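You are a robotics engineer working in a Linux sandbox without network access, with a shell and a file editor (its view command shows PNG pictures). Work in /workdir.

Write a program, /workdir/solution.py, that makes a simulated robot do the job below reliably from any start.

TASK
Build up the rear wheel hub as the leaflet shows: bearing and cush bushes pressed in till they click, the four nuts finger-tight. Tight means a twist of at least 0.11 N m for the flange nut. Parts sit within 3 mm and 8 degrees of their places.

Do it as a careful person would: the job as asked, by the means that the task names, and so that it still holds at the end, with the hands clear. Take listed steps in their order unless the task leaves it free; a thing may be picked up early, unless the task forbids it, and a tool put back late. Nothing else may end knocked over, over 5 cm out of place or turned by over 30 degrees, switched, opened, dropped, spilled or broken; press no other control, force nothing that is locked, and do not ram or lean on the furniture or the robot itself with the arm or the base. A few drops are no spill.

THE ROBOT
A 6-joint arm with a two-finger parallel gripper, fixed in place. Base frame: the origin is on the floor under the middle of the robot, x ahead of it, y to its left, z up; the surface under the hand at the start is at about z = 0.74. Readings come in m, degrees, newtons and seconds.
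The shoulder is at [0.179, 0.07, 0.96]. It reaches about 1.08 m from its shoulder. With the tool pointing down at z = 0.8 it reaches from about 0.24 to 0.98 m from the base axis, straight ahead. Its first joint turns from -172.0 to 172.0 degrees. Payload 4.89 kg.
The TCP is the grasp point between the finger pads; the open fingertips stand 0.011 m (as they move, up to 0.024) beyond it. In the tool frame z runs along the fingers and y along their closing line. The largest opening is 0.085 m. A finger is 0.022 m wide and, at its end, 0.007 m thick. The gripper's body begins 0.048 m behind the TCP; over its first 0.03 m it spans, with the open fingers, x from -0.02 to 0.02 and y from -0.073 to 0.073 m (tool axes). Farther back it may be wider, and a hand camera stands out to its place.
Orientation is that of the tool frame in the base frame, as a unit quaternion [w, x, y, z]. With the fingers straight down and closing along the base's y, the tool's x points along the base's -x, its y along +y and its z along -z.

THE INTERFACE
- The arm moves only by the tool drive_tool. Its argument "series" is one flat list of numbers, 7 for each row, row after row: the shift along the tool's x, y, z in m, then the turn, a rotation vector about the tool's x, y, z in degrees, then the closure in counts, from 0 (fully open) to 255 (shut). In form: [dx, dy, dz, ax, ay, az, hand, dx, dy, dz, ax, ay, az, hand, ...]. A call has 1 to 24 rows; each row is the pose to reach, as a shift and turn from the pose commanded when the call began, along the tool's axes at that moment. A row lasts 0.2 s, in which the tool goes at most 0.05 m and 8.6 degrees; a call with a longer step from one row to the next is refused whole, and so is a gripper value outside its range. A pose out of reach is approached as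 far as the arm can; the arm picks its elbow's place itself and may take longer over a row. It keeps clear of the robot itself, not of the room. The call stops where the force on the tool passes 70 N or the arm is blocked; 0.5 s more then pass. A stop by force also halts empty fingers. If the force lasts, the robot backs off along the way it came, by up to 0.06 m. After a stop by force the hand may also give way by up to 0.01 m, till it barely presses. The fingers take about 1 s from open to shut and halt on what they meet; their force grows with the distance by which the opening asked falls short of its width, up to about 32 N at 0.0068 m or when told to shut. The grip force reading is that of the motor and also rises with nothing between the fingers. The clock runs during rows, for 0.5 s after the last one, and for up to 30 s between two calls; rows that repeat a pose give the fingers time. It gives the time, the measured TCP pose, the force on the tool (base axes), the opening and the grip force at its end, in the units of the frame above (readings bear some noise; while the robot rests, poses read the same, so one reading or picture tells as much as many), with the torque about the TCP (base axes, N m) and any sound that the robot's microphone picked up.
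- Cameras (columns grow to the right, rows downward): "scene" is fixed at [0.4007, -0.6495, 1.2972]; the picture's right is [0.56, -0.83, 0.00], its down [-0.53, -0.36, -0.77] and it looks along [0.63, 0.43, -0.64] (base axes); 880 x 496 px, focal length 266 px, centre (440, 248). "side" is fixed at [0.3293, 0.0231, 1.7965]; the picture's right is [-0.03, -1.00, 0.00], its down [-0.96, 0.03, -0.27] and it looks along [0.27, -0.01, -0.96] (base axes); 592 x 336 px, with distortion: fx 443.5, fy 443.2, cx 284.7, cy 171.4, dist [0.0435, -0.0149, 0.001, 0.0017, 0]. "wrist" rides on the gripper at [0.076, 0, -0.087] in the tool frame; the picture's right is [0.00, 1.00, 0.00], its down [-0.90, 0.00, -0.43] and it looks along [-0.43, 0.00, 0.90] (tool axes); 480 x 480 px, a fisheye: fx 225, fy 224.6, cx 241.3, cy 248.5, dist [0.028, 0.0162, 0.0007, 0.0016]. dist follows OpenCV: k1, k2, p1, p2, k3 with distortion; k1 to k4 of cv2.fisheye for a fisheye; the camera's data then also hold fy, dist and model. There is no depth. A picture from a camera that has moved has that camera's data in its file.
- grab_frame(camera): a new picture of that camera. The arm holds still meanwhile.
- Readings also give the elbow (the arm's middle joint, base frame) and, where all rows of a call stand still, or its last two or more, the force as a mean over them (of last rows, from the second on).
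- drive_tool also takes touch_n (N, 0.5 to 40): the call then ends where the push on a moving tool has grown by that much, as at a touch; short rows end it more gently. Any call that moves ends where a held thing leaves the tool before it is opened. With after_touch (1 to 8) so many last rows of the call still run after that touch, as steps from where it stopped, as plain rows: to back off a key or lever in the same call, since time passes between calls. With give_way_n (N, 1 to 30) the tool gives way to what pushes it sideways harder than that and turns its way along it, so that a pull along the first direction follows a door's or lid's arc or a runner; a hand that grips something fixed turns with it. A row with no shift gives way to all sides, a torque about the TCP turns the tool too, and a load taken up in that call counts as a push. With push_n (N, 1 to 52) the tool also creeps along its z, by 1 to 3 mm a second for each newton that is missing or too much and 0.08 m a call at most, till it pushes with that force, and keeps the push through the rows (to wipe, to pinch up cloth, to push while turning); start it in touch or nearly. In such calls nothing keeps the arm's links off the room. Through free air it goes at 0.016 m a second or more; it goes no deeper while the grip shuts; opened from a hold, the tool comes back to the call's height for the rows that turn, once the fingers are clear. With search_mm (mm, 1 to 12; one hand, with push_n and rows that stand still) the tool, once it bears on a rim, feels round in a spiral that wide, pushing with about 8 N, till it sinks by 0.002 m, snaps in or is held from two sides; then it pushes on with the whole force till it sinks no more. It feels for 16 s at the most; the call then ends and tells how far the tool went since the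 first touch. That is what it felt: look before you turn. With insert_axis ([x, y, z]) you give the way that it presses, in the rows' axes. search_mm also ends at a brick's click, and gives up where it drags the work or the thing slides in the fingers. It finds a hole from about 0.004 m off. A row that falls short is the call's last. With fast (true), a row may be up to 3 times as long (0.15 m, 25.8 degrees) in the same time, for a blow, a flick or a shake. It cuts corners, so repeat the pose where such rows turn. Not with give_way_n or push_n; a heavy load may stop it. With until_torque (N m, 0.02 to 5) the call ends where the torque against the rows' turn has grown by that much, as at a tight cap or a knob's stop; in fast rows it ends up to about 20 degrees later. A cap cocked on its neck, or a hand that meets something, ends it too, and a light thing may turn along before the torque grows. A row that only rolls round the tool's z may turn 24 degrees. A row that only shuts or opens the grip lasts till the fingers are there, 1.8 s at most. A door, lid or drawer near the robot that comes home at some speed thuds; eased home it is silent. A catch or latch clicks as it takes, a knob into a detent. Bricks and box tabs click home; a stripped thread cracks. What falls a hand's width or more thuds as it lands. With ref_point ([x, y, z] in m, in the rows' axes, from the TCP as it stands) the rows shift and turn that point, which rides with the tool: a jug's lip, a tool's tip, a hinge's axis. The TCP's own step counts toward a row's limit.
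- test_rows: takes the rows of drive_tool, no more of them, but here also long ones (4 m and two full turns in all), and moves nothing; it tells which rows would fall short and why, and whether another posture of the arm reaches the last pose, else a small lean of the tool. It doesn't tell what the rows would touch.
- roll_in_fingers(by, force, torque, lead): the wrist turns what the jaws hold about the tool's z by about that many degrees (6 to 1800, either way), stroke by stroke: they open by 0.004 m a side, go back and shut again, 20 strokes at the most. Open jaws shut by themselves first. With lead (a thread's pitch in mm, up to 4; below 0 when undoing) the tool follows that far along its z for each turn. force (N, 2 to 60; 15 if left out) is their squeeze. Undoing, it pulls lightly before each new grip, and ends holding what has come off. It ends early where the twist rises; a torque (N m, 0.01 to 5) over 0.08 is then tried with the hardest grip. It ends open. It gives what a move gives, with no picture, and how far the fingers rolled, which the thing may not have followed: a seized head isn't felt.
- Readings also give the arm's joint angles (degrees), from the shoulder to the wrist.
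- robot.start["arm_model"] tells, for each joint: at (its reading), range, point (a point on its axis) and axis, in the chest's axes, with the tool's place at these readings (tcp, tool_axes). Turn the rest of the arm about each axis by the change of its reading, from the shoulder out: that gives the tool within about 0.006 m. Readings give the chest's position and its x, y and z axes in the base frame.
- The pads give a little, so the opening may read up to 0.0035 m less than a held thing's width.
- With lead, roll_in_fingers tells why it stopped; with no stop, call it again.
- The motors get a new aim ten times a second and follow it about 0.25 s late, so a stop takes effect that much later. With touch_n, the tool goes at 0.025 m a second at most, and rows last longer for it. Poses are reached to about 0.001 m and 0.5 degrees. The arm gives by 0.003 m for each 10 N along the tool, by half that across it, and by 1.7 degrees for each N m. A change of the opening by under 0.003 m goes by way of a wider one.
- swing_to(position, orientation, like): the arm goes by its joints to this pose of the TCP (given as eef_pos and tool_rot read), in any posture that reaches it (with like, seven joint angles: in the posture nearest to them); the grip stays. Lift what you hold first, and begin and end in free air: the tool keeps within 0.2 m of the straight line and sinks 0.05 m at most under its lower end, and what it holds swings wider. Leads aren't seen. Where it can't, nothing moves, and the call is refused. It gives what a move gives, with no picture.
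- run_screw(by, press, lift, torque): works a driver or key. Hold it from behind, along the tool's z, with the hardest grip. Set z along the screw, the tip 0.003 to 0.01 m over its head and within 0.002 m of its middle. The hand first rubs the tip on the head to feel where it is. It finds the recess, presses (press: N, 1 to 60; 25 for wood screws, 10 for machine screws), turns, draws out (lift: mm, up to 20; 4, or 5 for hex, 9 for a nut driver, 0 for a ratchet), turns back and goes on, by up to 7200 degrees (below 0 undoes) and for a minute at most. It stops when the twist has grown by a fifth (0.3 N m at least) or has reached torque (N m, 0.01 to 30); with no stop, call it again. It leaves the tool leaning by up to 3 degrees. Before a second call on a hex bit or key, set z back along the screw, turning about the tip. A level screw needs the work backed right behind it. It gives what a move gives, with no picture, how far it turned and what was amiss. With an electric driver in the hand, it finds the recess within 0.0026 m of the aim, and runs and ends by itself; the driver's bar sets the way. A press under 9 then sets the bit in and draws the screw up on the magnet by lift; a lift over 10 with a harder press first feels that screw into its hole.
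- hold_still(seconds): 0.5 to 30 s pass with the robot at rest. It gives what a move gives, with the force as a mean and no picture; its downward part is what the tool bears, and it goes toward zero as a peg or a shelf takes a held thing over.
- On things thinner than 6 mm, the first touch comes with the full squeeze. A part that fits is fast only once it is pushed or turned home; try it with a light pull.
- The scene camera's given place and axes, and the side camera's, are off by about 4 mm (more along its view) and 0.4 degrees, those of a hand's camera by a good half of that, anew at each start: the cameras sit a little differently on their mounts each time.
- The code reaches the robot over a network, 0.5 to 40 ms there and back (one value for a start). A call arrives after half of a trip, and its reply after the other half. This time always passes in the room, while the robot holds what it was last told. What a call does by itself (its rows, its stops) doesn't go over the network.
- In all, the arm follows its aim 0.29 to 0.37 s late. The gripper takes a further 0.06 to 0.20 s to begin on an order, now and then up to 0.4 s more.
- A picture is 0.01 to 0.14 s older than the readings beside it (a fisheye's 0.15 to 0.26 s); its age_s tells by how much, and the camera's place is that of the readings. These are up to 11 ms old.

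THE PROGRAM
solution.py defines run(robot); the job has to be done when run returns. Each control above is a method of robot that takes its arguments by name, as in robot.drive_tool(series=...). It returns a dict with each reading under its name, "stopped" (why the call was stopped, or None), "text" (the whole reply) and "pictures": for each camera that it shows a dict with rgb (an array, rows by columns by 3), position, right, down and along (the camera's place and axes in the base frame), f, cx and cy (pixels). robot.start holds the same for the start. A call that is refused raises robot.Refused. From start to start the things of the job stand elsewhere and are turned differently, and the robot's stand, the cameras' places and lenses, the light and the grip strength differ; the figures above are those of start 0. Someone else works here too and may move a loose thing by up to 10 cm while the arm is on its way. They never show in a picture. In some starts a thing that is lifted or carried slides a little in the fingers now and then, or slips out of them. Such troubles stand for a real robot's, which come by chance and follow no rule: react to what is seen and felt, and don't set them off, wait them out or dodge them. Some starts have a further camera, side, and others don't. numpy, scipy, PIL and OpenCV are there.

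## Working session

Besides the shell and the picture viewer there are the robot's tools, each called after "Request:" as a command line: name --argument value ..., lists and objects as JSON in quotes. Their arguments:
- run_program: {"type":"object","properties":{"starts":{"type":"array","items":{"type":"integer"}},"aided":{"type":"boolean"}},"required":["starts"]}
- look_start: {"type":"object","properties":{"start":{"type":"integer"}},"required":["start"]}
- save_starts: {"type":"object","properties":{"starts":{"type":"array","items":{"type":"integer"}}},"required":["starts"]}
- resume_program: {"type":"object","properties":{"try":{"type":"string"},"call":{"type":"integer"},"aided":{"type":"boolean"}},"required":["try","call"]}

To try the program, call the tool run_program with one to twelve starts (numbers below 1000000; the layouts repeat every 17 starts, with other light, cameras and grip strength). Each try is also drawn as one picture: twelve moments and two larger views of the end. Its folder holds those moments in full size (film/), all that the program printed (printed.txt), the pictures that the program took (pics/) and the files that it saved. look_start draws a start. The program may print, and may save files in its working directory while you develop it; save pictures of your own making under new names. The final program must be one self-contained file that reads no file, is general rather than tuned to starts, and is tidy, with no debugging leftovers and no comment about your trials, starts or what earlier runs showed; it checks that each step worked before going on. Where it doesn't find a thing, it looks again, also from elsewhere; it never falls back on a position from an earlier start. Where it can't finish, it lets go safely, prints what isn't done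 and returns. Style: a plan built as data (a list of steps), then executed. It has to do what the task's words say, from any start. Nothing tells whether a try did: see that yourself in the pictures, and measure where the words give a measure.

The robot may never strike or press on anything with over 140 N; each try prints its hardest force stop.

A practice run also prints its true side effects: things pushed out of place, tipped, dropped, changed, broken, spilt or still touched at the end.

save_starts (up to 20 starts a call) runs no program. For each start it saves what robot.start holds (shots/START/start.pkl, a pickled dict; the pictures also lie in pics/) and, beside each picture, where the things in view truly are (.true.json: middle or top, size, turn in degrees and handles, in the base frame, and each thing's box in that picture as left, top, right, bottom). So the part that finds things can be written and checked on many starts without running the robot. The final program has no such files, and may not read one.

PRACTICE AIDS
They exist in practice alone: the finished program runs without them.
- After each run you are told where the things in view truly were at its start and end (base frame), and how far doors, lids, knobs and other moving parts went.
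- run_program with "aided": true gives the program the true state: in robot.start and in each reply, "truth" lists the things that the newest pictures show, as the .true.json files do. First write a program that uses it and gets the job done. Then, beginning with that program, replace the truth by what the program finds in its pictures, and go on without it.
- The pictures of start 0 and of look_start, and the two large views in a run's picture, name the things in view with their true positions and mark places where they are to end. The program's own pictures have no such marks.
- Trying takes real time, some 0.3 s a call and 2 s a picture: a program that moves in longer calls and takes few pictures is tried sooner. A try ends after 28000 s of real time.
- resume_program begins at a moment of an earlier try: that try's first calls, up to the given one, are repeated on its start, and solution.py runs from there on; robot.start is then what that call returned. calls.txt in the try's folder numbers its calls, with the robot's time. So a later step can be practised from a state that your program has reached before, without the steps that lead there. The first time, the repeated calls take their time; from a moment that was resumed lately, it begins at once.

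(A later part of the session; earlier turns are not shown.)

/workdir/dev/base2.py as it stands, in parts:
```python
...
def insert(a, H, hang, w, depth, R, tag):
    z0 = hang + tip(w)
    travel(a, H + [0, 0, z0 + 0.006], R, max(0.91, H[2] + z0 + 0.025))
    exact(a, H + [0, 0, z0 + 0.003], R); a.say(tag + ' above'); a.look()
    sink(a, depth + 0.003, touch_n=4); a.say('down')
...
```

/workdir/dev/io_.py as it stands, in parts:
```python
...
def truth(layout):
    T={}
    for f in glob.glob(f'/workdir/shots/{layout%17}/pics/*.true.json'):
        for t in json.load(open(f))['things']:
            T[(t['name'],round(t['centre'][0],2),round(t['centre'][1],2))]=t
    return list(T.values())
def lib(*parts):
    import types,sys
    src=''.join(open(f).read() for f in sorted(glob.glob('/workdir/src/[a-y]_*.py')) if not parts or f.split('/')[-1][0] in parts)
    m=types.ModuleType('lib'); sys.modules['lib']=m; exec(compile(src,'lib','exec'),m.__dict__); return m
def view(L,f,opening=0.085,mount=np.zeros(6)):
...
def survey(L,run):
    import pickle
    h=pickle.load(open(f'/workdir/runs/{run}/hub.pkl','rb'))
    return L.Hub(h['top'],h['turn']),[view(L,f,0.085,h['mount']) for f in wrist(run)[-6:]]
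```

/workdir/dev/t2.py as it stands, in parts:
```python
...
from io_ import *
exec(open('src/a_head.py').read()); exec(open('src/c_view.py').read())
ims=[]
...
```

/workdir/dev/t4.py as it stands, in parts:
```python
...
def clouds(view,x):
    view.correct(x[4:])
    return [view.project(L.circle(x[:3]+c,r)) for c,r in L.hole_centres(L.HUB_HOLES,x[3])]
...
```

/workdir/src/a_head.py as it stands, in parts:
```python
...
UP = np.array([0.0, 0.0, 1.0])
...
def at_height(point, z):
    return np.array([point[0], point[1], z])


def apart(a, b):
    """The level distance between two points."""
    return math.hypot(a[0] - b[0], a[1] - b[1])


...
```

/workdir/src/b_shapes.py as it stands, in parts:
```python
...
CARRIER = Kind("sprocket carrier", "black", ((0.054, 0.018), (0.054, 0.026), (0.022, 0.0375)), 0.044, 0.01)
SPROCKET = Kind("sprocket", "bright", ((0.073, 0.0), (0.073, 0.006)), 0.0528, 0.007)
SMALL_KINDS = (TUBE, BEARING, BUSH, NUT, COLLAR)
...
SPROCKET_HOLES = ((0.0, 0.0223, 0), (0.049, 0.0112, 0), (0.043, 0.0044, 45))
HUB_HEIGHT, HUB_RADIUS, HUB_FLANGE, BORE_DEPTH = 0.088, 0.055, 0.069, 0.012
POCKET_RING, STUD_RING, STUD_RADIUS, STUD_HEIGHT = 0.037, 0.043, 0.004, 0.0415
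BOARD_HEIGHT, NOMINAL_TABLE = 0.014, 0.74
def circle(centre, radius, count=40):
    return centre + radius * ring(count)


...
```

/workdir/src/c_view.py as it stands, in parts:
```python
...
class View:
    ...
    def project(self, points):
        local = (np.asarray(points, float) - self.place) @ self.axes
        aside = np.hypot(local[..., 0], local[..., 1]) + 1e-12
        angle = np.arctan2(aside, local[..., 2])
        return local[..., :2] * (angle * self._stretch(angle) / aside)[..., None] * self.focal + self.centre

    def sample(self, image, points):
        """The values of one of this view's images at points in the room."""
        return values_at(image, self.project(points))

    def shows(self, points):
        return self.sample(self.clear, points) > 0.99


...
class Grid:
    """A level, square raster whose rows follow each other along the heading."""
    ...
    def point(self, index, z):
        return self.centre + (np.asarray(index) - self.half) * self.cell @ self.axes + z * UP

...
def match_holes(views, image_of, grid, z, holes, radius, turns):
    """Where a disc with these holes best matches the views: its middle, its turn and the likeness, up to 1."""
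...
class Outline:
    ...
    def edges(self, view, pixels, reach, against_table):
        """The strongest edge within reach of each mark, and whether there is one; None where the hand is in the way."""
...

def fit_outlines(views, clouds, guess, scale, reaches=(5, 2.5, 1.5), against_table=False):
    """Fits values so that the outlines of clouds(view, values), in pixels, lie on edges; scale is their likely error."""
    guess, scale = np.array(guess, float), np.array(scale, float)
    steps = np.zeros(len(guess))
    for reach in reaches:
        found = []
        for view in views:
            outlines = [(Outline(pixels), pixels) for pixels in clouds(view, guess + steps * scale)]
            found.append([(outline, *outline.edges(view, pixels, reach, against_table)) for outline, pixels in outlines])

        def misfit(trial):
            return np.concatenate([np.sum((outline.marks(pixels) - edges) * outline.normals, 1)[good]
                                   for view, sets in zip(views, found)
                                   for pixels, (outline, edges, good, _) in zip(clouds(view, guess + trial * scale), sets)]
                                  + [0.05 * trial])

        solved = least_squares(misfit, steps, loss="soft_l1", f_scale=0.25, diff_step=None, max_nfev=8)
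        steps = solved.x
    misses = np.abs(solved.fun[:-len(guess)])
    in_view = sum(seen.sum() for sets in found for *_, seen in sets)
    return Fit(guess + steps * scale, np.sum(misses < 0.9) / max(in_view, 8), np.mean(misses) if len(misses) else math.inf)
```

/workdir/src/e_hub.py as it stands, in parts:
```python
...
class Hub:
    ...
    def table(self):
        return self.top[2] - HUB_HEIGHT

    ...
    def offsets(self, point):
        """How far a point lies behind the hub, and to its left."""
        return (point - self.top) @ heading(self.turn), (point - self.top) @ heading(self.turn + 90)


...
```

View /workdir/v/a.png

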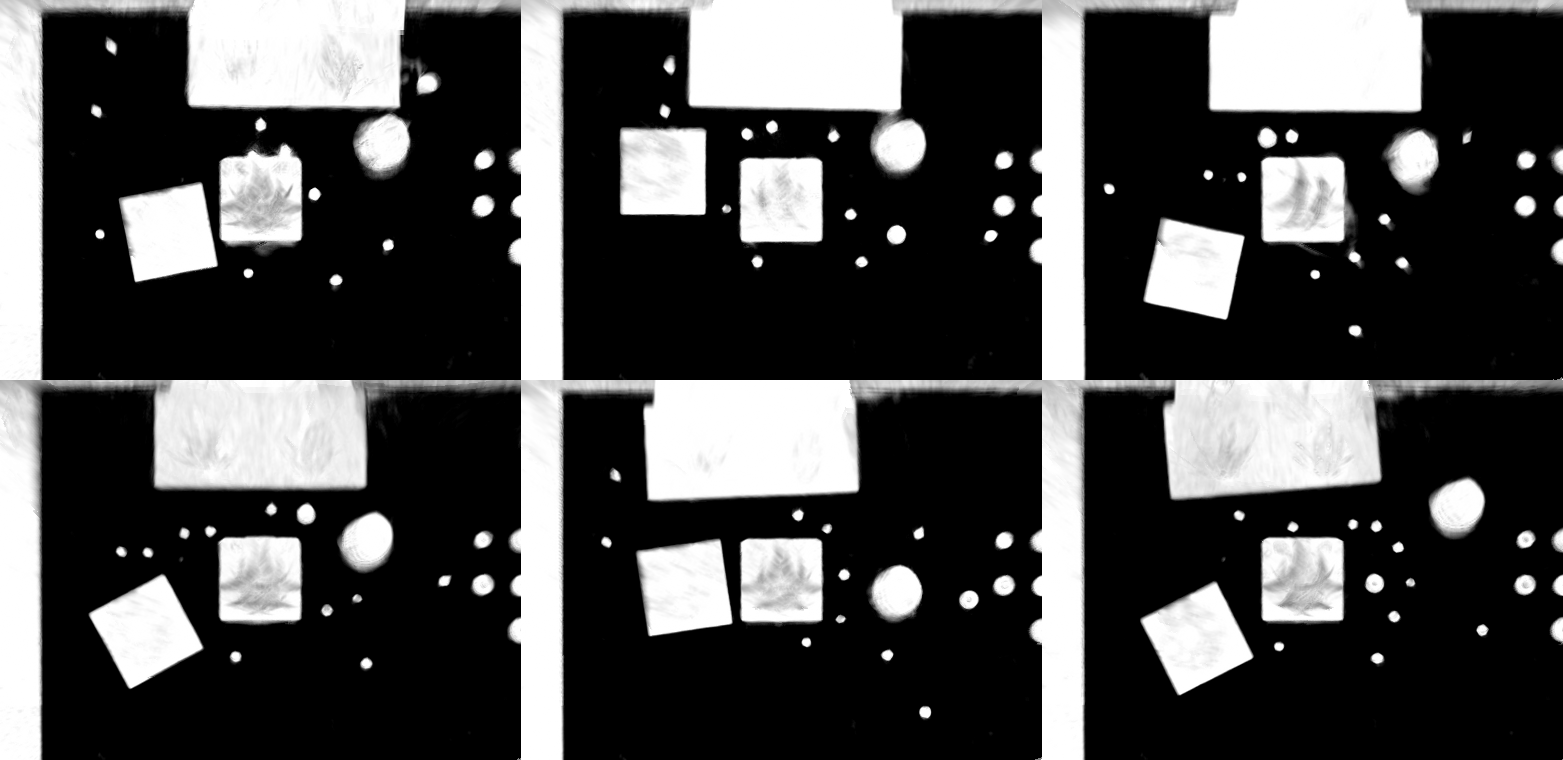

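```bash
cd /workdir && python3 - <<'E'
s=open('src/b_shapes.py').read()
s=s.replace("HUB_HEIGHT, HUB_RADIUS, HUB_FLANGE, BORE_DEPTH = 0.088, 0.055, 0.069, 0.012","HUB_HEIGHT, HUB_FLANGE, BORE_DEPTH, PLATE_HALF, PLATE_HEIGHT = 0.088, 0.069, 0.012, 0.08, 0.02")
open('src/b_shapes.py','w').write(s)
s=open('src/c_view.py').read()
s=s.replace("reaches=(5, 2.5, 1.5), against_table=False):","reaches=(5, 2.5, 1.5), against_table=0):")
s=s.replace('''    """Fits values so that the outlines of clouds(view, values), in pixels, lie on edges; scale is their likely error."""''','''    """Fits values, whose likely errors are scale, so that the outlines of clouds(view, values), in pixels, lie on edges.

    There is one round for each reach; so many first rounds as against_table says count only edges against the table.
    """''')
s=s.replace("    for reach in reaches:\n","    for count, reach in enumerate(reaches):\n").replace("outline.edges(view, pixels, reach, against_table))","outline.edges(view, pixels, reach, count < against_table))")
open('src/c_view.py','w').write(s)
E
cat > src/f_bench.py <<'E'


# ---------------------------------------------------------------- the bench


@dataclass(eq=False)
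class Part:
    """A loose part: the middle of its foot, and its turn where that matters."""
    kind: Kind
    foot: np.ndarray
    turn: float = 0.0
    support: float = 0.0


def colour_at(views, points):
    red, blue = np.median([view.sample(view.tint, points).mean(0) for view in views], 0)
    return "blue" if blue - red > 0.2 else "brass" if red - blue > 0.27 else "black"


def fit_part(views, kind, foot, reaches):
    """The part of this kind that stands near the foot, with how well its outline fits."""
    body = kind.body()
    fit = fit_outlines(views, lambda view, xy: [view.project(body + at_height(xy, foot[2]))], foot[:2], [0.003] * 2, reaches, AT)
    foot = at_height(fit.values, foot[2])
    right_colour = colour_at(views, circle(foot + 0.8 * kind.height * UP, 0.68 * kind.radius)) == kind.colour
    return Part(kind, foot, support=fit.support * right_colour)


def recognise(views, foot, reaches):
    return max((fit_part(views, kind, foot, reaches) for kind in SMALL_KINDS), key=lambda part: part.support)


def disc(radius, cell):
    return cv2.getStructuringElement(cv2.MORPH_ELLIPSE, (2 * round(radius / cell) + 1,) * 2)


class Bench:
    """A map of the bench round the hub, from views of it: the loose parts, and how high things stand."""

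    def __init__(self, hub, views):
        self.hub, self.views = hub, views
        self.grid = Grid(hub.top, 0.56, 0.002, hub.turn)
        self.back, self.left = hub.offsets(self.grid.points(hub.table))
        self.plate = np.maximum(np.abs(self.back), np.abs(self.left)) < PLATE_HALF + 0.002
        self.covered = np.maximum(self.hull(0.004), self.hull(0.018) * self.hull(0.03)) * ~self.plate
        self.parts = self.find_carrier() + self.find_sprocket() + self.find_small_parts()

    def hull(self, height):
        """How far each cell at this height is covered in all the views that show it."""
        points = self.grid.points(self.hub.table + height)
        return np.min([np.where(view.shows(points), view.sample(view.cover, points), 1) for view in self.views], 0).clip(0, 1)

    def best_views(self, point):
        """The nearest views in which neither the hand nor the hub hides the point."""
        def hidden(view):
            ray = point + np.linspace(0, 0.4, 40)[:, None] * (view.place - point)
            behind_hub = (np.linalg.norm((ray - self.hub.top)[:, :2], axis=1) < HUB_FLANGE) & (ray[:, 2] < self.hub.top[2] + 0.015)
            return behind_hub.any() or not view.shows(circle(point, 0.012)).all()
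        return sorted((view for view in self.views if not hidden(view)), key=lambda view: apart(view.place, point))[:3]

    def find_small_parts(self):
        large = cv2.morphologyEx((self.covered > 0.4).astype(np.uint8), cv2.MORPH_OPEN, disc(0.028, self.grid.cell))
        small = self.covered * (cv2.dilate(large, np.ones((3, 3))) == 0) * (np.abs(self.left) < 0.53)
        blobs = cv2.GaussianBlur(small, (0, 0), 3)
        parts = []
        for cell in np.argwhere((blobs == ndimage.maximum_filter(blobs, 9)) & (blobs > 0.2)):
            foot = self.grid.point(cell, self.hub.table)
            views = self.best_views(foot)
            part = recognise(views, foot, (3, 1.5, 1)) if views else None
            if part and part.support > 0.35 and all(apart(part.foot, other.foot) > 0.012 for other in parts):
                parts.append(part)
        return parts

    def find_carrier(self):
        covered, cell = self.hull(0.022) * ~self.plate, self.grid.cell
        inner, outer = disc(0.05, cell).astype(np.float32), disc(0.075, cell).astype(np.float32)
        rim = outer - np.pad(disc(0.061, cell), (len(outer) - len(disc(0.061, cell))) // 2)
        roundness = cv2.filter2D(covered, -1, inner / inner.sum()) - cv2.filter2D(covered, -1, rim / rim.sum())
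        parts = []
        for cell in np.argwhere((roundness == ndimage.maximum_filter(roundness, 30)) & (roundness > 0.45)):
            foot = self.grid.point(cell, self.hub.table)
            if views := self.best_views(foot + 0.03 * UP):
                parts.append(fit_part(views, CARRIER, foot, (5, 2.5, 1.2)))
        return [part for part in parts if part.support > 0.5]

    def find_sprocket(self):
        top = self.hub.table + BOARD_HEIGHT + SPROCKET.height
        centre, turn, likeness = match_holes(self.views, unlike_wood, Grid(self.hub.top, 0.5, 0.003), top, SPROCKET_HOLES, 0.066, range(0, 90, 10))
        return [Part(SPROCKET, centre - SPROCKET.height * UP, turn, likeness)] if likeness > 0.5 else []
E
cat > dev/t7.py <<'E'
import sys,time; sys.path.insert(0,'dev')
from io_ import *
L=lib('a','b','c','d','e','f'); L.AT=int(sys.argv[1])
names={'distance tube':L.TUBE,'wheel bearing':L.BEARING,'cush bush':L.BUSH,'flange nut':L.NUT,'axle collar':L.COLLAR,'sprocket carrier':L.CARRIER,'bright drive sprocket':L.SPROCKET}
for s in (34,35,36,37,38,44,45,47,49,50):
    hub,V=survey(L,f'020_start{s}')
    t0=time.time(); B=L.Bench(hub,V); dt=time.time()-t0
    left=list(B.parts); out=[]
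    for T in truth(s):
        if T['name'] not in names: continue
        p=min(B.parts,key=lambda p:L.apart(p.foot,T['centre'])); d=L.apart(p.foot,T['centre'])*1000
        n=T['name'].split()[-1][:4]
        if d>8: out.append(f'MISSED {n}'); continue
        if p in left: left.remove(p)
        out.append(('' if p.kind is names[T['name']] else 'WRONG:'+p.kind.name+' ')+'%s %.1f %.2f'%(n,d,p.support))
    print(s,'%.1fs'%dt,' | '.join(sorted(out)))
    print('    extra',[(p.kind.name.split()[-1],*np.round(hub.offsets(p.foot),2).tolist(),round(float(p.support),2)) for p in left])
E
python3 dev/t7.py 3 > /tmp/o3 & python3 dev/t7.py 2 > /tmp/o2; wait; cat /tmp/o3; echo; grep -v extra /tmp/o2
```

```text
34 9.4s WRONG:axle collar nut 2.3 0.67 | bear 0.9 0.94 | bush 0.4 0.79 | bush 1.2 0.77 | bush 1.3 0.72 | bush 1.4 0.92 | carr 1.2 0.87 | coll 2.3 0.69 | nut 0.3 0.85 | nut 1.2 0.61 | nut 1.5 0.78 | spro 2.4 0.88 | tube 1.2 0.65
    extra [('nut', -0.07, 0.34, 0.38), ('bearing', -0.01, -0.52, 0.57), ('bearing', -0.01, -0.45, 0.86), ('nut', 0.08, -0.51, 0.36), ('bush', 0.08, -0.44, 0.41)]
35 10.7s WRONG:axle collar nut 0.7 0.66 | WRONG:flange nut coll 2.4 0.43 | bear 1.2 0.79 | bush 1.0 0.77 | bush 1.4 0.84 | bush 1.6 0.84 | bush 2.3 0.90 | carr 0.7 0.81 | nut 0.2 0.80 | nut 0.9 0.81 | nut 0.9 1.00 | spro 5.1 0.85 | tube 1.6 0.68
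    extra [('nut', -0.23, 0.16, 0.46), ('nut', -0.2, 0.31, 0.37), ('nut', -0.08, 0.13, 0.42), ('nut', -0.04, 0.28, 0.37), ('bearing', -0.01, -0.53, 0.58), ('bearing', -0.01, -0.45, 0.9), ('nut', 0.09, -0.44, 0.43)]
36 12.1s bear 3.5 0.72 | bush 0.7 0.90 | bush 0.9 0.79 | bush 1.0 0.87 | bush 1.4 0.84 | carr 0.9 0.69 | coll 1.6 0.75 | nut 0.3 0.64 | nut 1.9 0.69 | nut 2.3 0.82 | nut 2.5 0.74 | spro 3.7 0.87 | tube 1.1 0.63
    extra [('nut', -0.21, 0.26, 0.41), ('bearing', -0.01, -0.52, 0.71), ('bearing', -0.01, -0.44, 0.8), ('nut', 0.0, 0.2, 0.4), ('collar', 0.09, -0.51, 0.48), ('bush', 0.08, -0.44, 0.44)]
37 8.6s WRONG:axle collar nut 1.4 0.56 | bear 1.1 0.91 | bush 0.3 0.80 | bush 0.5 0.79 | bush 0.8 0.79 | bush 1.1 0.98 | carr 1.5 0.63 | coll 2.2 0.77 | nut 2.1 0.68 | nut 2.6 0.84 | nut 3.1 0.59 | spro 4.0 0.84 | tube 0.2 0.77
    extra [('nut', -0.11, 0.15, 0.4), ('nut', -0.11, 0.31, 0.4), ('bearing', -0.01, -0.52, 0.72), ('bearing', -0.01, -0.44, 0.77), ('nut', 0.04, 0.15, 0.39), ('nut', 0.05, 0.3, 0.37), ('collar', 0.08, -0.44, 0.41), ('nut', 0.08, -0.06, 0.38)]
38 8.3s bear 1.5 0.97 | bush 1.3 0.80 | bush 1.4 0.86 | bush 1.6 0.80 | bush 1.6 0.93 | carr 0.4 0.82 | coll 2.4 0.74 | nut 0.5 0.79 | nut 1.0 0.82 | nut 1.5 0.82 | spro 3.0 0.83 | tube 0.7 0.76
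    extra [('nut', -0.1, 0.26, 0.4), ('nut', -0.08, 0.11, 0.37), ('bearing', -0.01, -0.52, 0.65), ('bearing', -0.01, -0.44, 0.85), ('nut', 0.05, 0.28, 0.38), ('nut', 0.08, -0.51, 0.4), ('collar', 0.08, -0.44, 0.42), ('nut', 0.07, 0.13, 0.38), ('nut', 0.21, 0.33, 0.67)]
44 10.1s WRONG:axle collar nut 1.9 0.69 | WRONG:axle collar nut 2.2 0.71 | WRONG:axle collar nut 4.9 0.56 | bear 0.1 0.93 | bush 0.7 0.87 | bush 0.9 0.85 | bush 1.5 0.90 | bush 1.8 0.89 | carr 0.4 0.77 | coll 1.3 0.92 | nut 3.5 0.68 | spro 4.0 0.77 | tube 1.1 0.64
    extra [('nut', -0.02, 0.16, 0.44), ('nut', -0.02, 0.31, 0.47), ('bearing', -0.01, -0.52, 0.62), ('bearing', -0.01, -0.44, 0.87), ('nut', 0.07, -0.45, 0.46), ('nut', 0.08, -0.07, 0.38), ('nut', 0.13, 0.16, 0.42), ('nut', 0.13, 0.31, 0.35)]
45 11.3s bear 3.2 0.84 | bush 0.1 0.93 | bush 0.2 0.83 | bush 0.5 0.98 | bush 2.1 0.57 | carr 1.8 0.76 | coll 2.2 0.67 | nut 0.6 0.90 | nut 1.2 0.62 | nut 1.2 0.80 | nut 4.3 0.61 | spro 4.9 0.82 | tube 2.3 0.48
    extra [('nut', -0.15, 0.25, 0.4), ('bearing', -0.01, -0.53, 0.56), ('bearing', -0.01, -0.45, 0.87), ('nut', -0.0, 0.27, 0.38), ('nut', 0.03, 0.12, 0.4), ('collar', 0.09, -0.51, 0.5), ('collar', 0.08, -0.44, 0.53)]
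47 9.3s bear 0.5 0.90 | bush 0.4 0.75 | bush 0.6 0.81 | bush 0.8 0.89 | bush 1.3 0.90 | carr 1.5 0.78 | coll 1.2 0.69 | nut 0.9 0.91 | nut 1.7 0.77 | nut 2.1 0.75 | nut 2.2 0.76 | spro 3.2 0.81 | tube 1.4 0.77
    extra [('nut', -0.12, 0.28, 0.44), ('bearing', -0.01, -0.52, 0.71), ('bearing', -0.01, -0.44, 0.88), ('nut', 0.04, 0.13, 0.4), ('nut', 0.04, 0.28, 0.38), ('collar', 0.08, -0.51, 0.45), ('collar', 0.08, -0.44, 0.51)]
49 11.2s WRONG:axle collar nut 2.8 0.64 | WRONG:axle collar nut 6.3 0.61 | bear 0.4 0.94 | bush 0.9 0.92 | bush 1.0 0.82 | bush 1.1 0.84 | bush 1.3 0.93 | carr 0.8 0.73 | coll 2.9 0.58 | nut 2.0 0.62 | nut 4.2 0.59 | spro 4.9 0.80 | tube 0.8 0.75
    extra [('nut', -0.05, 0.15, 0.37), ('nut', -0.05, 0.3, 0.39), ('bearing', -0.01, -0.52, 0.68), ('bearing', -0.01, -0.44, 0.81), ('collar', 0.08, -0.51, 0.4), ('collar', 0.07, -0.45, 0.38), ('nut', 0.11, 0.15, 0.37), ('nut', 0.11, 0.3, 0.42)]
50 9.3s bear 1.3 0.93 | bush 1.2 0.88 | bush 1.3 0.76 | bush 1.3 0.95 | bush 1.5 0.90 | carr 1.1 0.73 | coll 1.5 0.96 | nut 0.8 0.76 | nut 1.7 0.86 | nut 1.9 0.72 | nut 2.8 0.79 | spro 2.1 0.87 | tube 1.4 0.82
    extra [('nut', -0.22, 0.24, 0.39), ('nut', -0.15, 0.11, 0.41), ('bearing', -0.01, -0.52, 0.7), ('bearing', -0.01, -0.44, 0.82), ('nut', -0.01, 0.18, 0.39), ('collar', 0.08, -0.44, 0.42), ('collar', 0.09, -0.51, 0.41)]

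34 9.6s bear 0.9 0.51 | bush 0.6 0.89 | bush 1.4 0.83 | bush 1.5 0.93 | bush 1.8 0.82 | carr 1.0 0.88 | coll 1.8 0.73 | nut 0.8 0.62 | nut 1.8 0.46 | nut 2.1 0.61 | nut 2.3 0.51 | spro 2.4 0.88 | tube 0.7 0.55
35 11.3s WRONG:cush bush tube 4.7 0.56 | bear 1.1 0.72 | bush 0.7 0.86 | bush 1.0 0.84 | bush 1.2 0.80 | bush 1.8 1.00 | carr 0.7 0.81 | coll 0.9 0.80 | nut 0.4 0.61 | nut 0.5 0.50 | nut 0.8 0.74 | nut 1.0 0.40 | spro 5.1 0.85
36 12.5s WRONG:distance tube bush 1.6 0.51 | bear 3.0 0.76 | bush 0.9 0.86 | bush 1.0 0.84 | bush 1.3 0.61 | carr 2.0 0.54 | coll 1.5 0.78 | nut 0.7 0.62 | nut 1.1 0.69 | nut 1.3 0.85 | nut 1.6 0.72 | spro 3.7 0.87 | tube 1.2 0.46
37 9.1s bear 0.8 0.48 | bush 0.3 0.80 | bush 0.4 0.82 | bush 0.7 0.66 | bush 0.8 0.98 | carr 1.6 0.70 | coll 1.8 0.73 | nut 1.6 0.65 | nut 1.8 0.55 | nut 2.0 0.53 | nut 2.2 0.56 | spro 4.0 0.84 | tube 0.1 0.58
38 7.9s bear 1.4 0.65 | bush 1.0 0.72 | bush 1.2 0.86 | bush 1.3 0.75 | bush 1.3 0.88 | carr 0.4 0.79 | coll 1.3 0.60 | nut 0.6 0.74 | nut 0.8 0.63 | nut 1.0 0.38 | spro 3.0 0.83 | tube 0.4 0.66
44 8.8s bear 0.5 0.44 | bush 0.6 0.70 | bush 0.8 0.88 | bush 1.1 0.87 | bush 1.5 0.94 | carr 0.5 0.82 | coll 1.4 0.74 | nut 1.1 0.49 | nut 1.7 0.57 | nut 2.2 0.68 | nut 3.0 0.50 | spro 4.0 0.77 | tube 0.9 0.69
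45 11.6s WRONG:cush bush tube 5.0 0.53 | WRONG:distance tube bush 1.0 0.71 | WRONG:distance tube bush 3.9 0.55 | WRONG:flange nut coll 0.8 0.72 | bear 2.4 0.65 | bush 0.1 0.87 | bush 0.6 0.84 | carr 1.8 0.66 | nut 0.5 0.60 | nut 1.0 0.73 | nut 1.2 0.68 | nut 2.4 0.67 | spro 4.9 0.82
47 10.6s bear 1.3 0.53 | bush 0.4 0.78 | bush 0.8 0.89 | bush 1.0 0.74 | bush 2.0 0.72 | carr 1.7 0.68 | coll 0.7 0.78 | nut 0.6 0.59 | nut 1.4 0.72 | nut 1.6 0.47 | nut 1.6 0.79 | spro 3.2 0.81 | tube 1.7 0.56
49 11.1s WRONG:flange nut coll 1.9 0.65 | bear 1.3 0.53 | bush 0.5 0.93 | bush 0.6 0.87 | bush 0.6 0.93 | bush 0.8 0.88 | carr 1.0 0.73 | nut 0.6 0.62 | nut 0.9 0.66 | nut 1.4 0.54 | nut 3.1 0.41 | spro 4.9 0.80 | tube 0.1 0.60
50 10.1s bear 1.3 0.70 | bush 1.3 0.77 | bush 1.4 0.77 | bush 1.7 0.75 | bush 1.8 0.90 | carr 1.2 0.68 | coll 1.6 0.77 | nut 1.4 0.74 | nut 1.9 0.36 | nut 2.0 0.65 | nut 2.1 0.63 | spro 2.1 0.87 | tube 2.1 0.67
```

```bash
cd /workdir && cut -c1-170 runs/012_start0/printed.txt | grep -v "^{" | head -62; tail -n 42 runs/014_start0/solution.py | cut -c1-200
```

```text
gripped distance tube t 12.5 [0.5733, 0.1188, 0.795] F [-0.5, 0.0, 0.0] Tz -0.01 op 0.0176  {'mean force': [0.08, -0.1, 0.17]}
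tube above t 17.5 [0.6602, 0.0299, 0.8739] F [0.3, 1.4, 0.2] Tz 0.01 op 0.0176  
down t 22.2 [0.6596, 0.0297, 0.8551] F [0.5, 0.6, 0.2] Tz 0.01 op 0.0176  
gripped wheel bearing t 35.5 [0.5314, -0.003, 0.7694] F [0.3, -0.3, 0.6] Tz 0.01 op 0.037  {'mean force': [-0.17, 0.18, 0.07]}
bearing above t 40.5 [0.66, 0.0299, 0.8598] F [0.3, 0.2, -1.3] Tz 0.02 op 0.037  
down t 42.9 [0.6597, 0.0304, 0.852] F [0.0, -0.8, -1.3] Tz -0.04 op 0.037  
   HEARD snap
press t 51.3 [0.66, 0.0298, 0.852] F [1.2, 1.9, 0.8] Tz -0.01 op 0.0002 stopped in row 15: the force on the tool changed by as much as was ask {'heard': 'snap'}
gripped cush bush t 64.6 [0.6391, -0.094, 0.7759] F [0.8, -0.1, -0.2] Tz 0.0 op 0.0215  {'mean force': [-0.15, 0.05, -0.06]}
bush above t 69.8 [0.6967, 0.0297, 0.8668] F [-0.5, 0.1, 0.0] Tz 0.0 op 0.0215  
down t 73.3 [0.697, 0.0297, 0.8537] F [-0.5, 0.0, -0.6] Tz 0.0 op 0.0215  
   HEARD snap
press t 81.0 [0.6977, 0.0301, 0.854] F [-0.1, -0.2, 0.2] Tz -0.01 op 0.0001 stopped in row 13: the force on the tool changed by as much as was ask {'heard': 'snap'}
gripped cush bush t 95.0 [0.632, -0.2867, 0.7758] F [-0.5, -0.6, -0.5] Tz 0.02 op 0.022  {'mean force': [0.13, -0.16, -0.23]}
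bush above t 100.6 [0.6229, 0.0297, 0.8678] F [0.1, 0.8, -0.4] Tz 0.01 op 0.022  
down t 102.8 [0.623, 0.0302, 0.8627] F [-1.1, 0.5, -0.2] Tz -0.01 op 0.022 stopped in row 8: the force on the tool changed by as much as was aske 
   HEARD snap
press t 110.4 [0.6226, 0.0299, 0.8541] F [-0.3, 0.2, 1.3] Tz 0.03 op 0.0 stopped in row 12: the force on the tool changed by as much as was ask {'heard': 'snap'}
gripped cush bush t 125.1 [0.5378, -0.2905, 0.776] F [0.7, -0.7, 0.8] Tz -0.03 op 0.022  {'mean force': [0.09, -0.03, 0.09]}
bush above t 131.3 [0.6601, 0.0672, 0.8671] F [-0.6, -0.2, 0.5] Tz -0.01 op 0.022  
down t 134.8 [0.6609, 0.0668, 0.8546] F [-1.2, -0.5, 0.2] Tz 0.01 op 0.022  
   HEARD snap
press t 142.6 [0.66, 0.0672, 0.854] F [0.0, -0.7, 0.7] Tz 0.03 op 0.0 stopped in row 14: the force on the tool changed by as much as was ask {'heard': 'snap'}
gripped cush bush t 157.4 [0.6871, -0.3238, 0.7761] F [-0.1, -1.2, 0.2] Tz -0.02 op 0.0213  {'mean force': [0.08, -0.07, -0.12]}
bush above t 163.4 [0.6602, -0.007, 0.8673] F [0.5, -0.4, -0.4] Tz -0.02 op 0.0213  
down t 166.0 [0.6601, -0.0068, 0.8595] F [-0.9, -0.7, -0.4] Tz -0.02 op 0.0213 stopped in row 10: the force on the tool changed by as much as was ask 
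   HEARD snap
press t 173.7 [0.6607, -0.0076, 0.8539] F [0.3, -0.6, -0.3] Tz 0.02 op 0.0 stopped in row 12: the force on the tool changed by as much as was ask {'heard': 'snap'}
gripped sprocket carrier t 187.3 [0.5083, -0.1668, 0.788] F [0.7, 0.4, 0.5] Tz 0.07 op 0.0439  {'mean force': [-0.05, 0.14, 0.02]}
carrier above t 192.7 [0.6606, 0.0298, 0.8811] F [0.9, -0.1, -3.0] Tz -0.01 op 0.0439  
down t 198.1 [0.6601, 0.0298, 0.8601] F [-0.3, -0.1, -2.5] Tz 0.04 op 0.0439 stopped in row 23: the force on the tool changed by as much as was ask 
released t 199.4 [0.6601, 0.0298, 0.8601] F [1.3, 1.0, 0.4] Tz 0.0 op 0.0564  {'mean force': [0.04, -0.07, -0.38]}
at grasp t 209.4 [0.6614, 0.3242, 0.7726] F [0.2, 0.5, -0.4] Tz -0.04 op 0.0683  
gripped t 211.6 [0.6615, 0.3246, 0.7728] F [0.4, 1.2, 0.0] Tz 0.01 op 0.0528  {'mean force': [0.03, 0.52, 0.31]}
sprocket above t 220.0 [0.6603, 0.0756, 0.8756] F [-0.1, 0.4, -5.7] Tz 0.0 op 0.0528  
down t 222.5 [0.6607, 0.0763, 0.8703] F [0.1, 0.1, -5.2] Tz 0.0 op 0.0528 stopped in row 8: the force on the tool changed by as much as was aske 
released t 223.6 [0.6607, 0.0763, 0.8704] F [-0.4, 0.4, 0.2] Tz -0.02 op 0.062  {'mean force': [-0.07, -0.16, -1.07]}
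gripped flange nut t 238.5 [0.7189, -0.1575, 0.7693] F [0.7, 0.2, 0.8] Tz -0.01 op 0.0148  {'mean force': [-0.1, 0.07, 0.24]}
nut above t 245.7 [0.6299, -0.0006, 0.8864] F [-0.5, -0.8, 0.6] Tz 0.02 op 0.0148  
   HEARD pop
down t 248.2 [0.6298, -0.0002, 0.8807] F [-0.2, 0.6, 1.3] Tz 0.01 op 0.0148 stopped in row 8: the force on the tool changed by as much as was aske {'heard': 'pop'}
roll t 299.4 [0.6288, -0.0008, 0.879] F [0.3, -0.1, -0.2] Tz 0.0 op 0.0229  {'mean force': [-0.04, 0.07, 0.04], 'heard': 'snap', 'fingers rolled': 720.0, 'strokes': 6}
['heard: snap', 'fingers rolled: 720.0', 'strokes: 6'] [0.003, -0.005, 1.0, 0.005]
roll t 351.9 [0.629, -0.0009, 0.8771] F [-0.1, 0.3, 0.4] Tz 0.02 op 0.0229  {'mean force': [-0.07, -0.08, -0.06], 'fingers rolled': 720.0, 'strokes': 6}
['chest axes: [[1.0, 0.0, 0.0], [0.0, 1.0, 0.0], [0.0, 0.0, 1.0]]', 'fingers rolled: 720.0', 'strokes: 6'] [-0.001, -0.009, 1.0, 0.008]
roll t 404.5 [0.6295, -0.0009, 0.8748] F [-0.2, 0.9, 0.4] Tz -0.02 op 0.0229  {'mean force': [0.03, -0.07, -0.06], 'fingers rolled': 720.0, 'strokes': 6}
['chest axes: [[1.0, 0.0, 0.0], [0.0, 1.0, 0.0], [0.0, 0.0, 1.0]]', 'fingers rolled: 720.0', 'strokes: 6'] [-0.003, -0.008, 1.0, 0.009]
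roll t 419.1 [0.6293, -0.0009, 0.8747] F [0.6, 0.0, -0.3] Tz -0.01 op 0.0232 the twist at the wrist rose to the torque asked for {'mean force': [-0.05, -0.15, -0.06], 'fi
['fingers rolled: 38.0', 'strokes: 2', 'stopped: the twist at the wrist rose to the torque asked for'] [-0.002, -0.15, 0.989, 0.01]
def insert(a, H, hang, w, depth, R, tag):
    z0 = hang + tip(w)
    travel(a, H + [0, 0, z0 + 0.006], R, max(0.91, H[2] + z0 + 0.025))
    exact(a, H + [0, 0, z0 + 0.003], R); a.say(tag + ' above'); a.look()
    sink(a, depth + 0.003, touch_n=4); a.say('down')
def press(a, H, R):
    a.go(H + [0, 0, 0.05]); a.grip(255)
    exact(a, H + [0, 0, 0.045], R)
    sink(a, 0.03, 0.002, touch_n=12); a.say('press')
    a.go(H + [0, 0, 0.06])

def zs(a, S):
    T = a.robot.grab_frame(camera='wrist')['truth']
    print('     ', [(t['name'][-4:], t['centre'][2], t['yaw']) for t in T if math.dist(t['centre'][:2], HUB[:2]) < 0.06 and (t['name'] != 'flange nut' or math.dist(t['centre'][:2], S[:2]) < 0.02)])
def run(robot):
    a = Arm(robot, 255)
    R = down(0)
    def roll(by, **kw):
        a.last = robot.roll_in_fingers(by=by, **kw)
        r = a.last
        print('roll', by, kw, r['clock'], r['eef_pos'], r.get('fingers rolled'), r.get('strokes'), r.get('heard'), r['stopped'], np.round(Rot.from_matrix(R.T @ a.R).as_rotvec(degrees=True), 1))
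    for xy, off, tn in (([0.719, -0.157], (-1, -1), 1.5), ([0.796, 0.222], (-1, 1), 2), ([0.824, 0.332], (1, 1), 4), ([0.854, 0.273], (1, -1), 2)):
        pick2(a, 'flange nut', xy, 0.7455, 0.014)
        S = HUB + [0.0304 * off[0], 0.0304 * off[1], 0.026]
        z0 = 0.0055 + tip(0.014)
        travel(a, S + [0, 0, z0 + 0.006], R, 0.91)
        exact(a, S + [0, 0, z0 + 0.002], R); a.say('above'); zs(a, S)
        sink(a, 0.008, 0.0005, touch_n=tn); a.say('down'); zs(a, S)
        roll(120, force=15, torque=0.11, lead=1.25); zs(a, S)
        roll(240, force=15, torque=0.11, lead=1.25); zs(a, S)
        roll(1440, force=15, torque=0.11, lead=1.25); zs(a, S)
        roll(720, force=15, torque=0.11, lead=1.25); zs(a, S)
        for tq in (0.11, 0.14, 0.17, 0.2, 0.2):
            roll(60, force=15, torque=tq, lead=1.25); zs(a, S)
        a.hand = counts(0.025)
        a.go(a.p + [0, 0, 0.03])
    pick2(a, 'axle collar', [0.8, 0.02], 0.760 - 0.008, 0.02, 90)
    a.look()
    insert(a, HUB + [0, 0, 0.0215], 0.012, 0.02, 0.011, R, 'collar'); zs(a, HUB)
    a.grip(counts(0.03)); a.say('released'); zs(a, HUB)
    press(a, HUB + [0, 0, 0.025], R); zs(a, HUB)
    a.go(HUB + [0, 0, 0.09]); a.look()
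```

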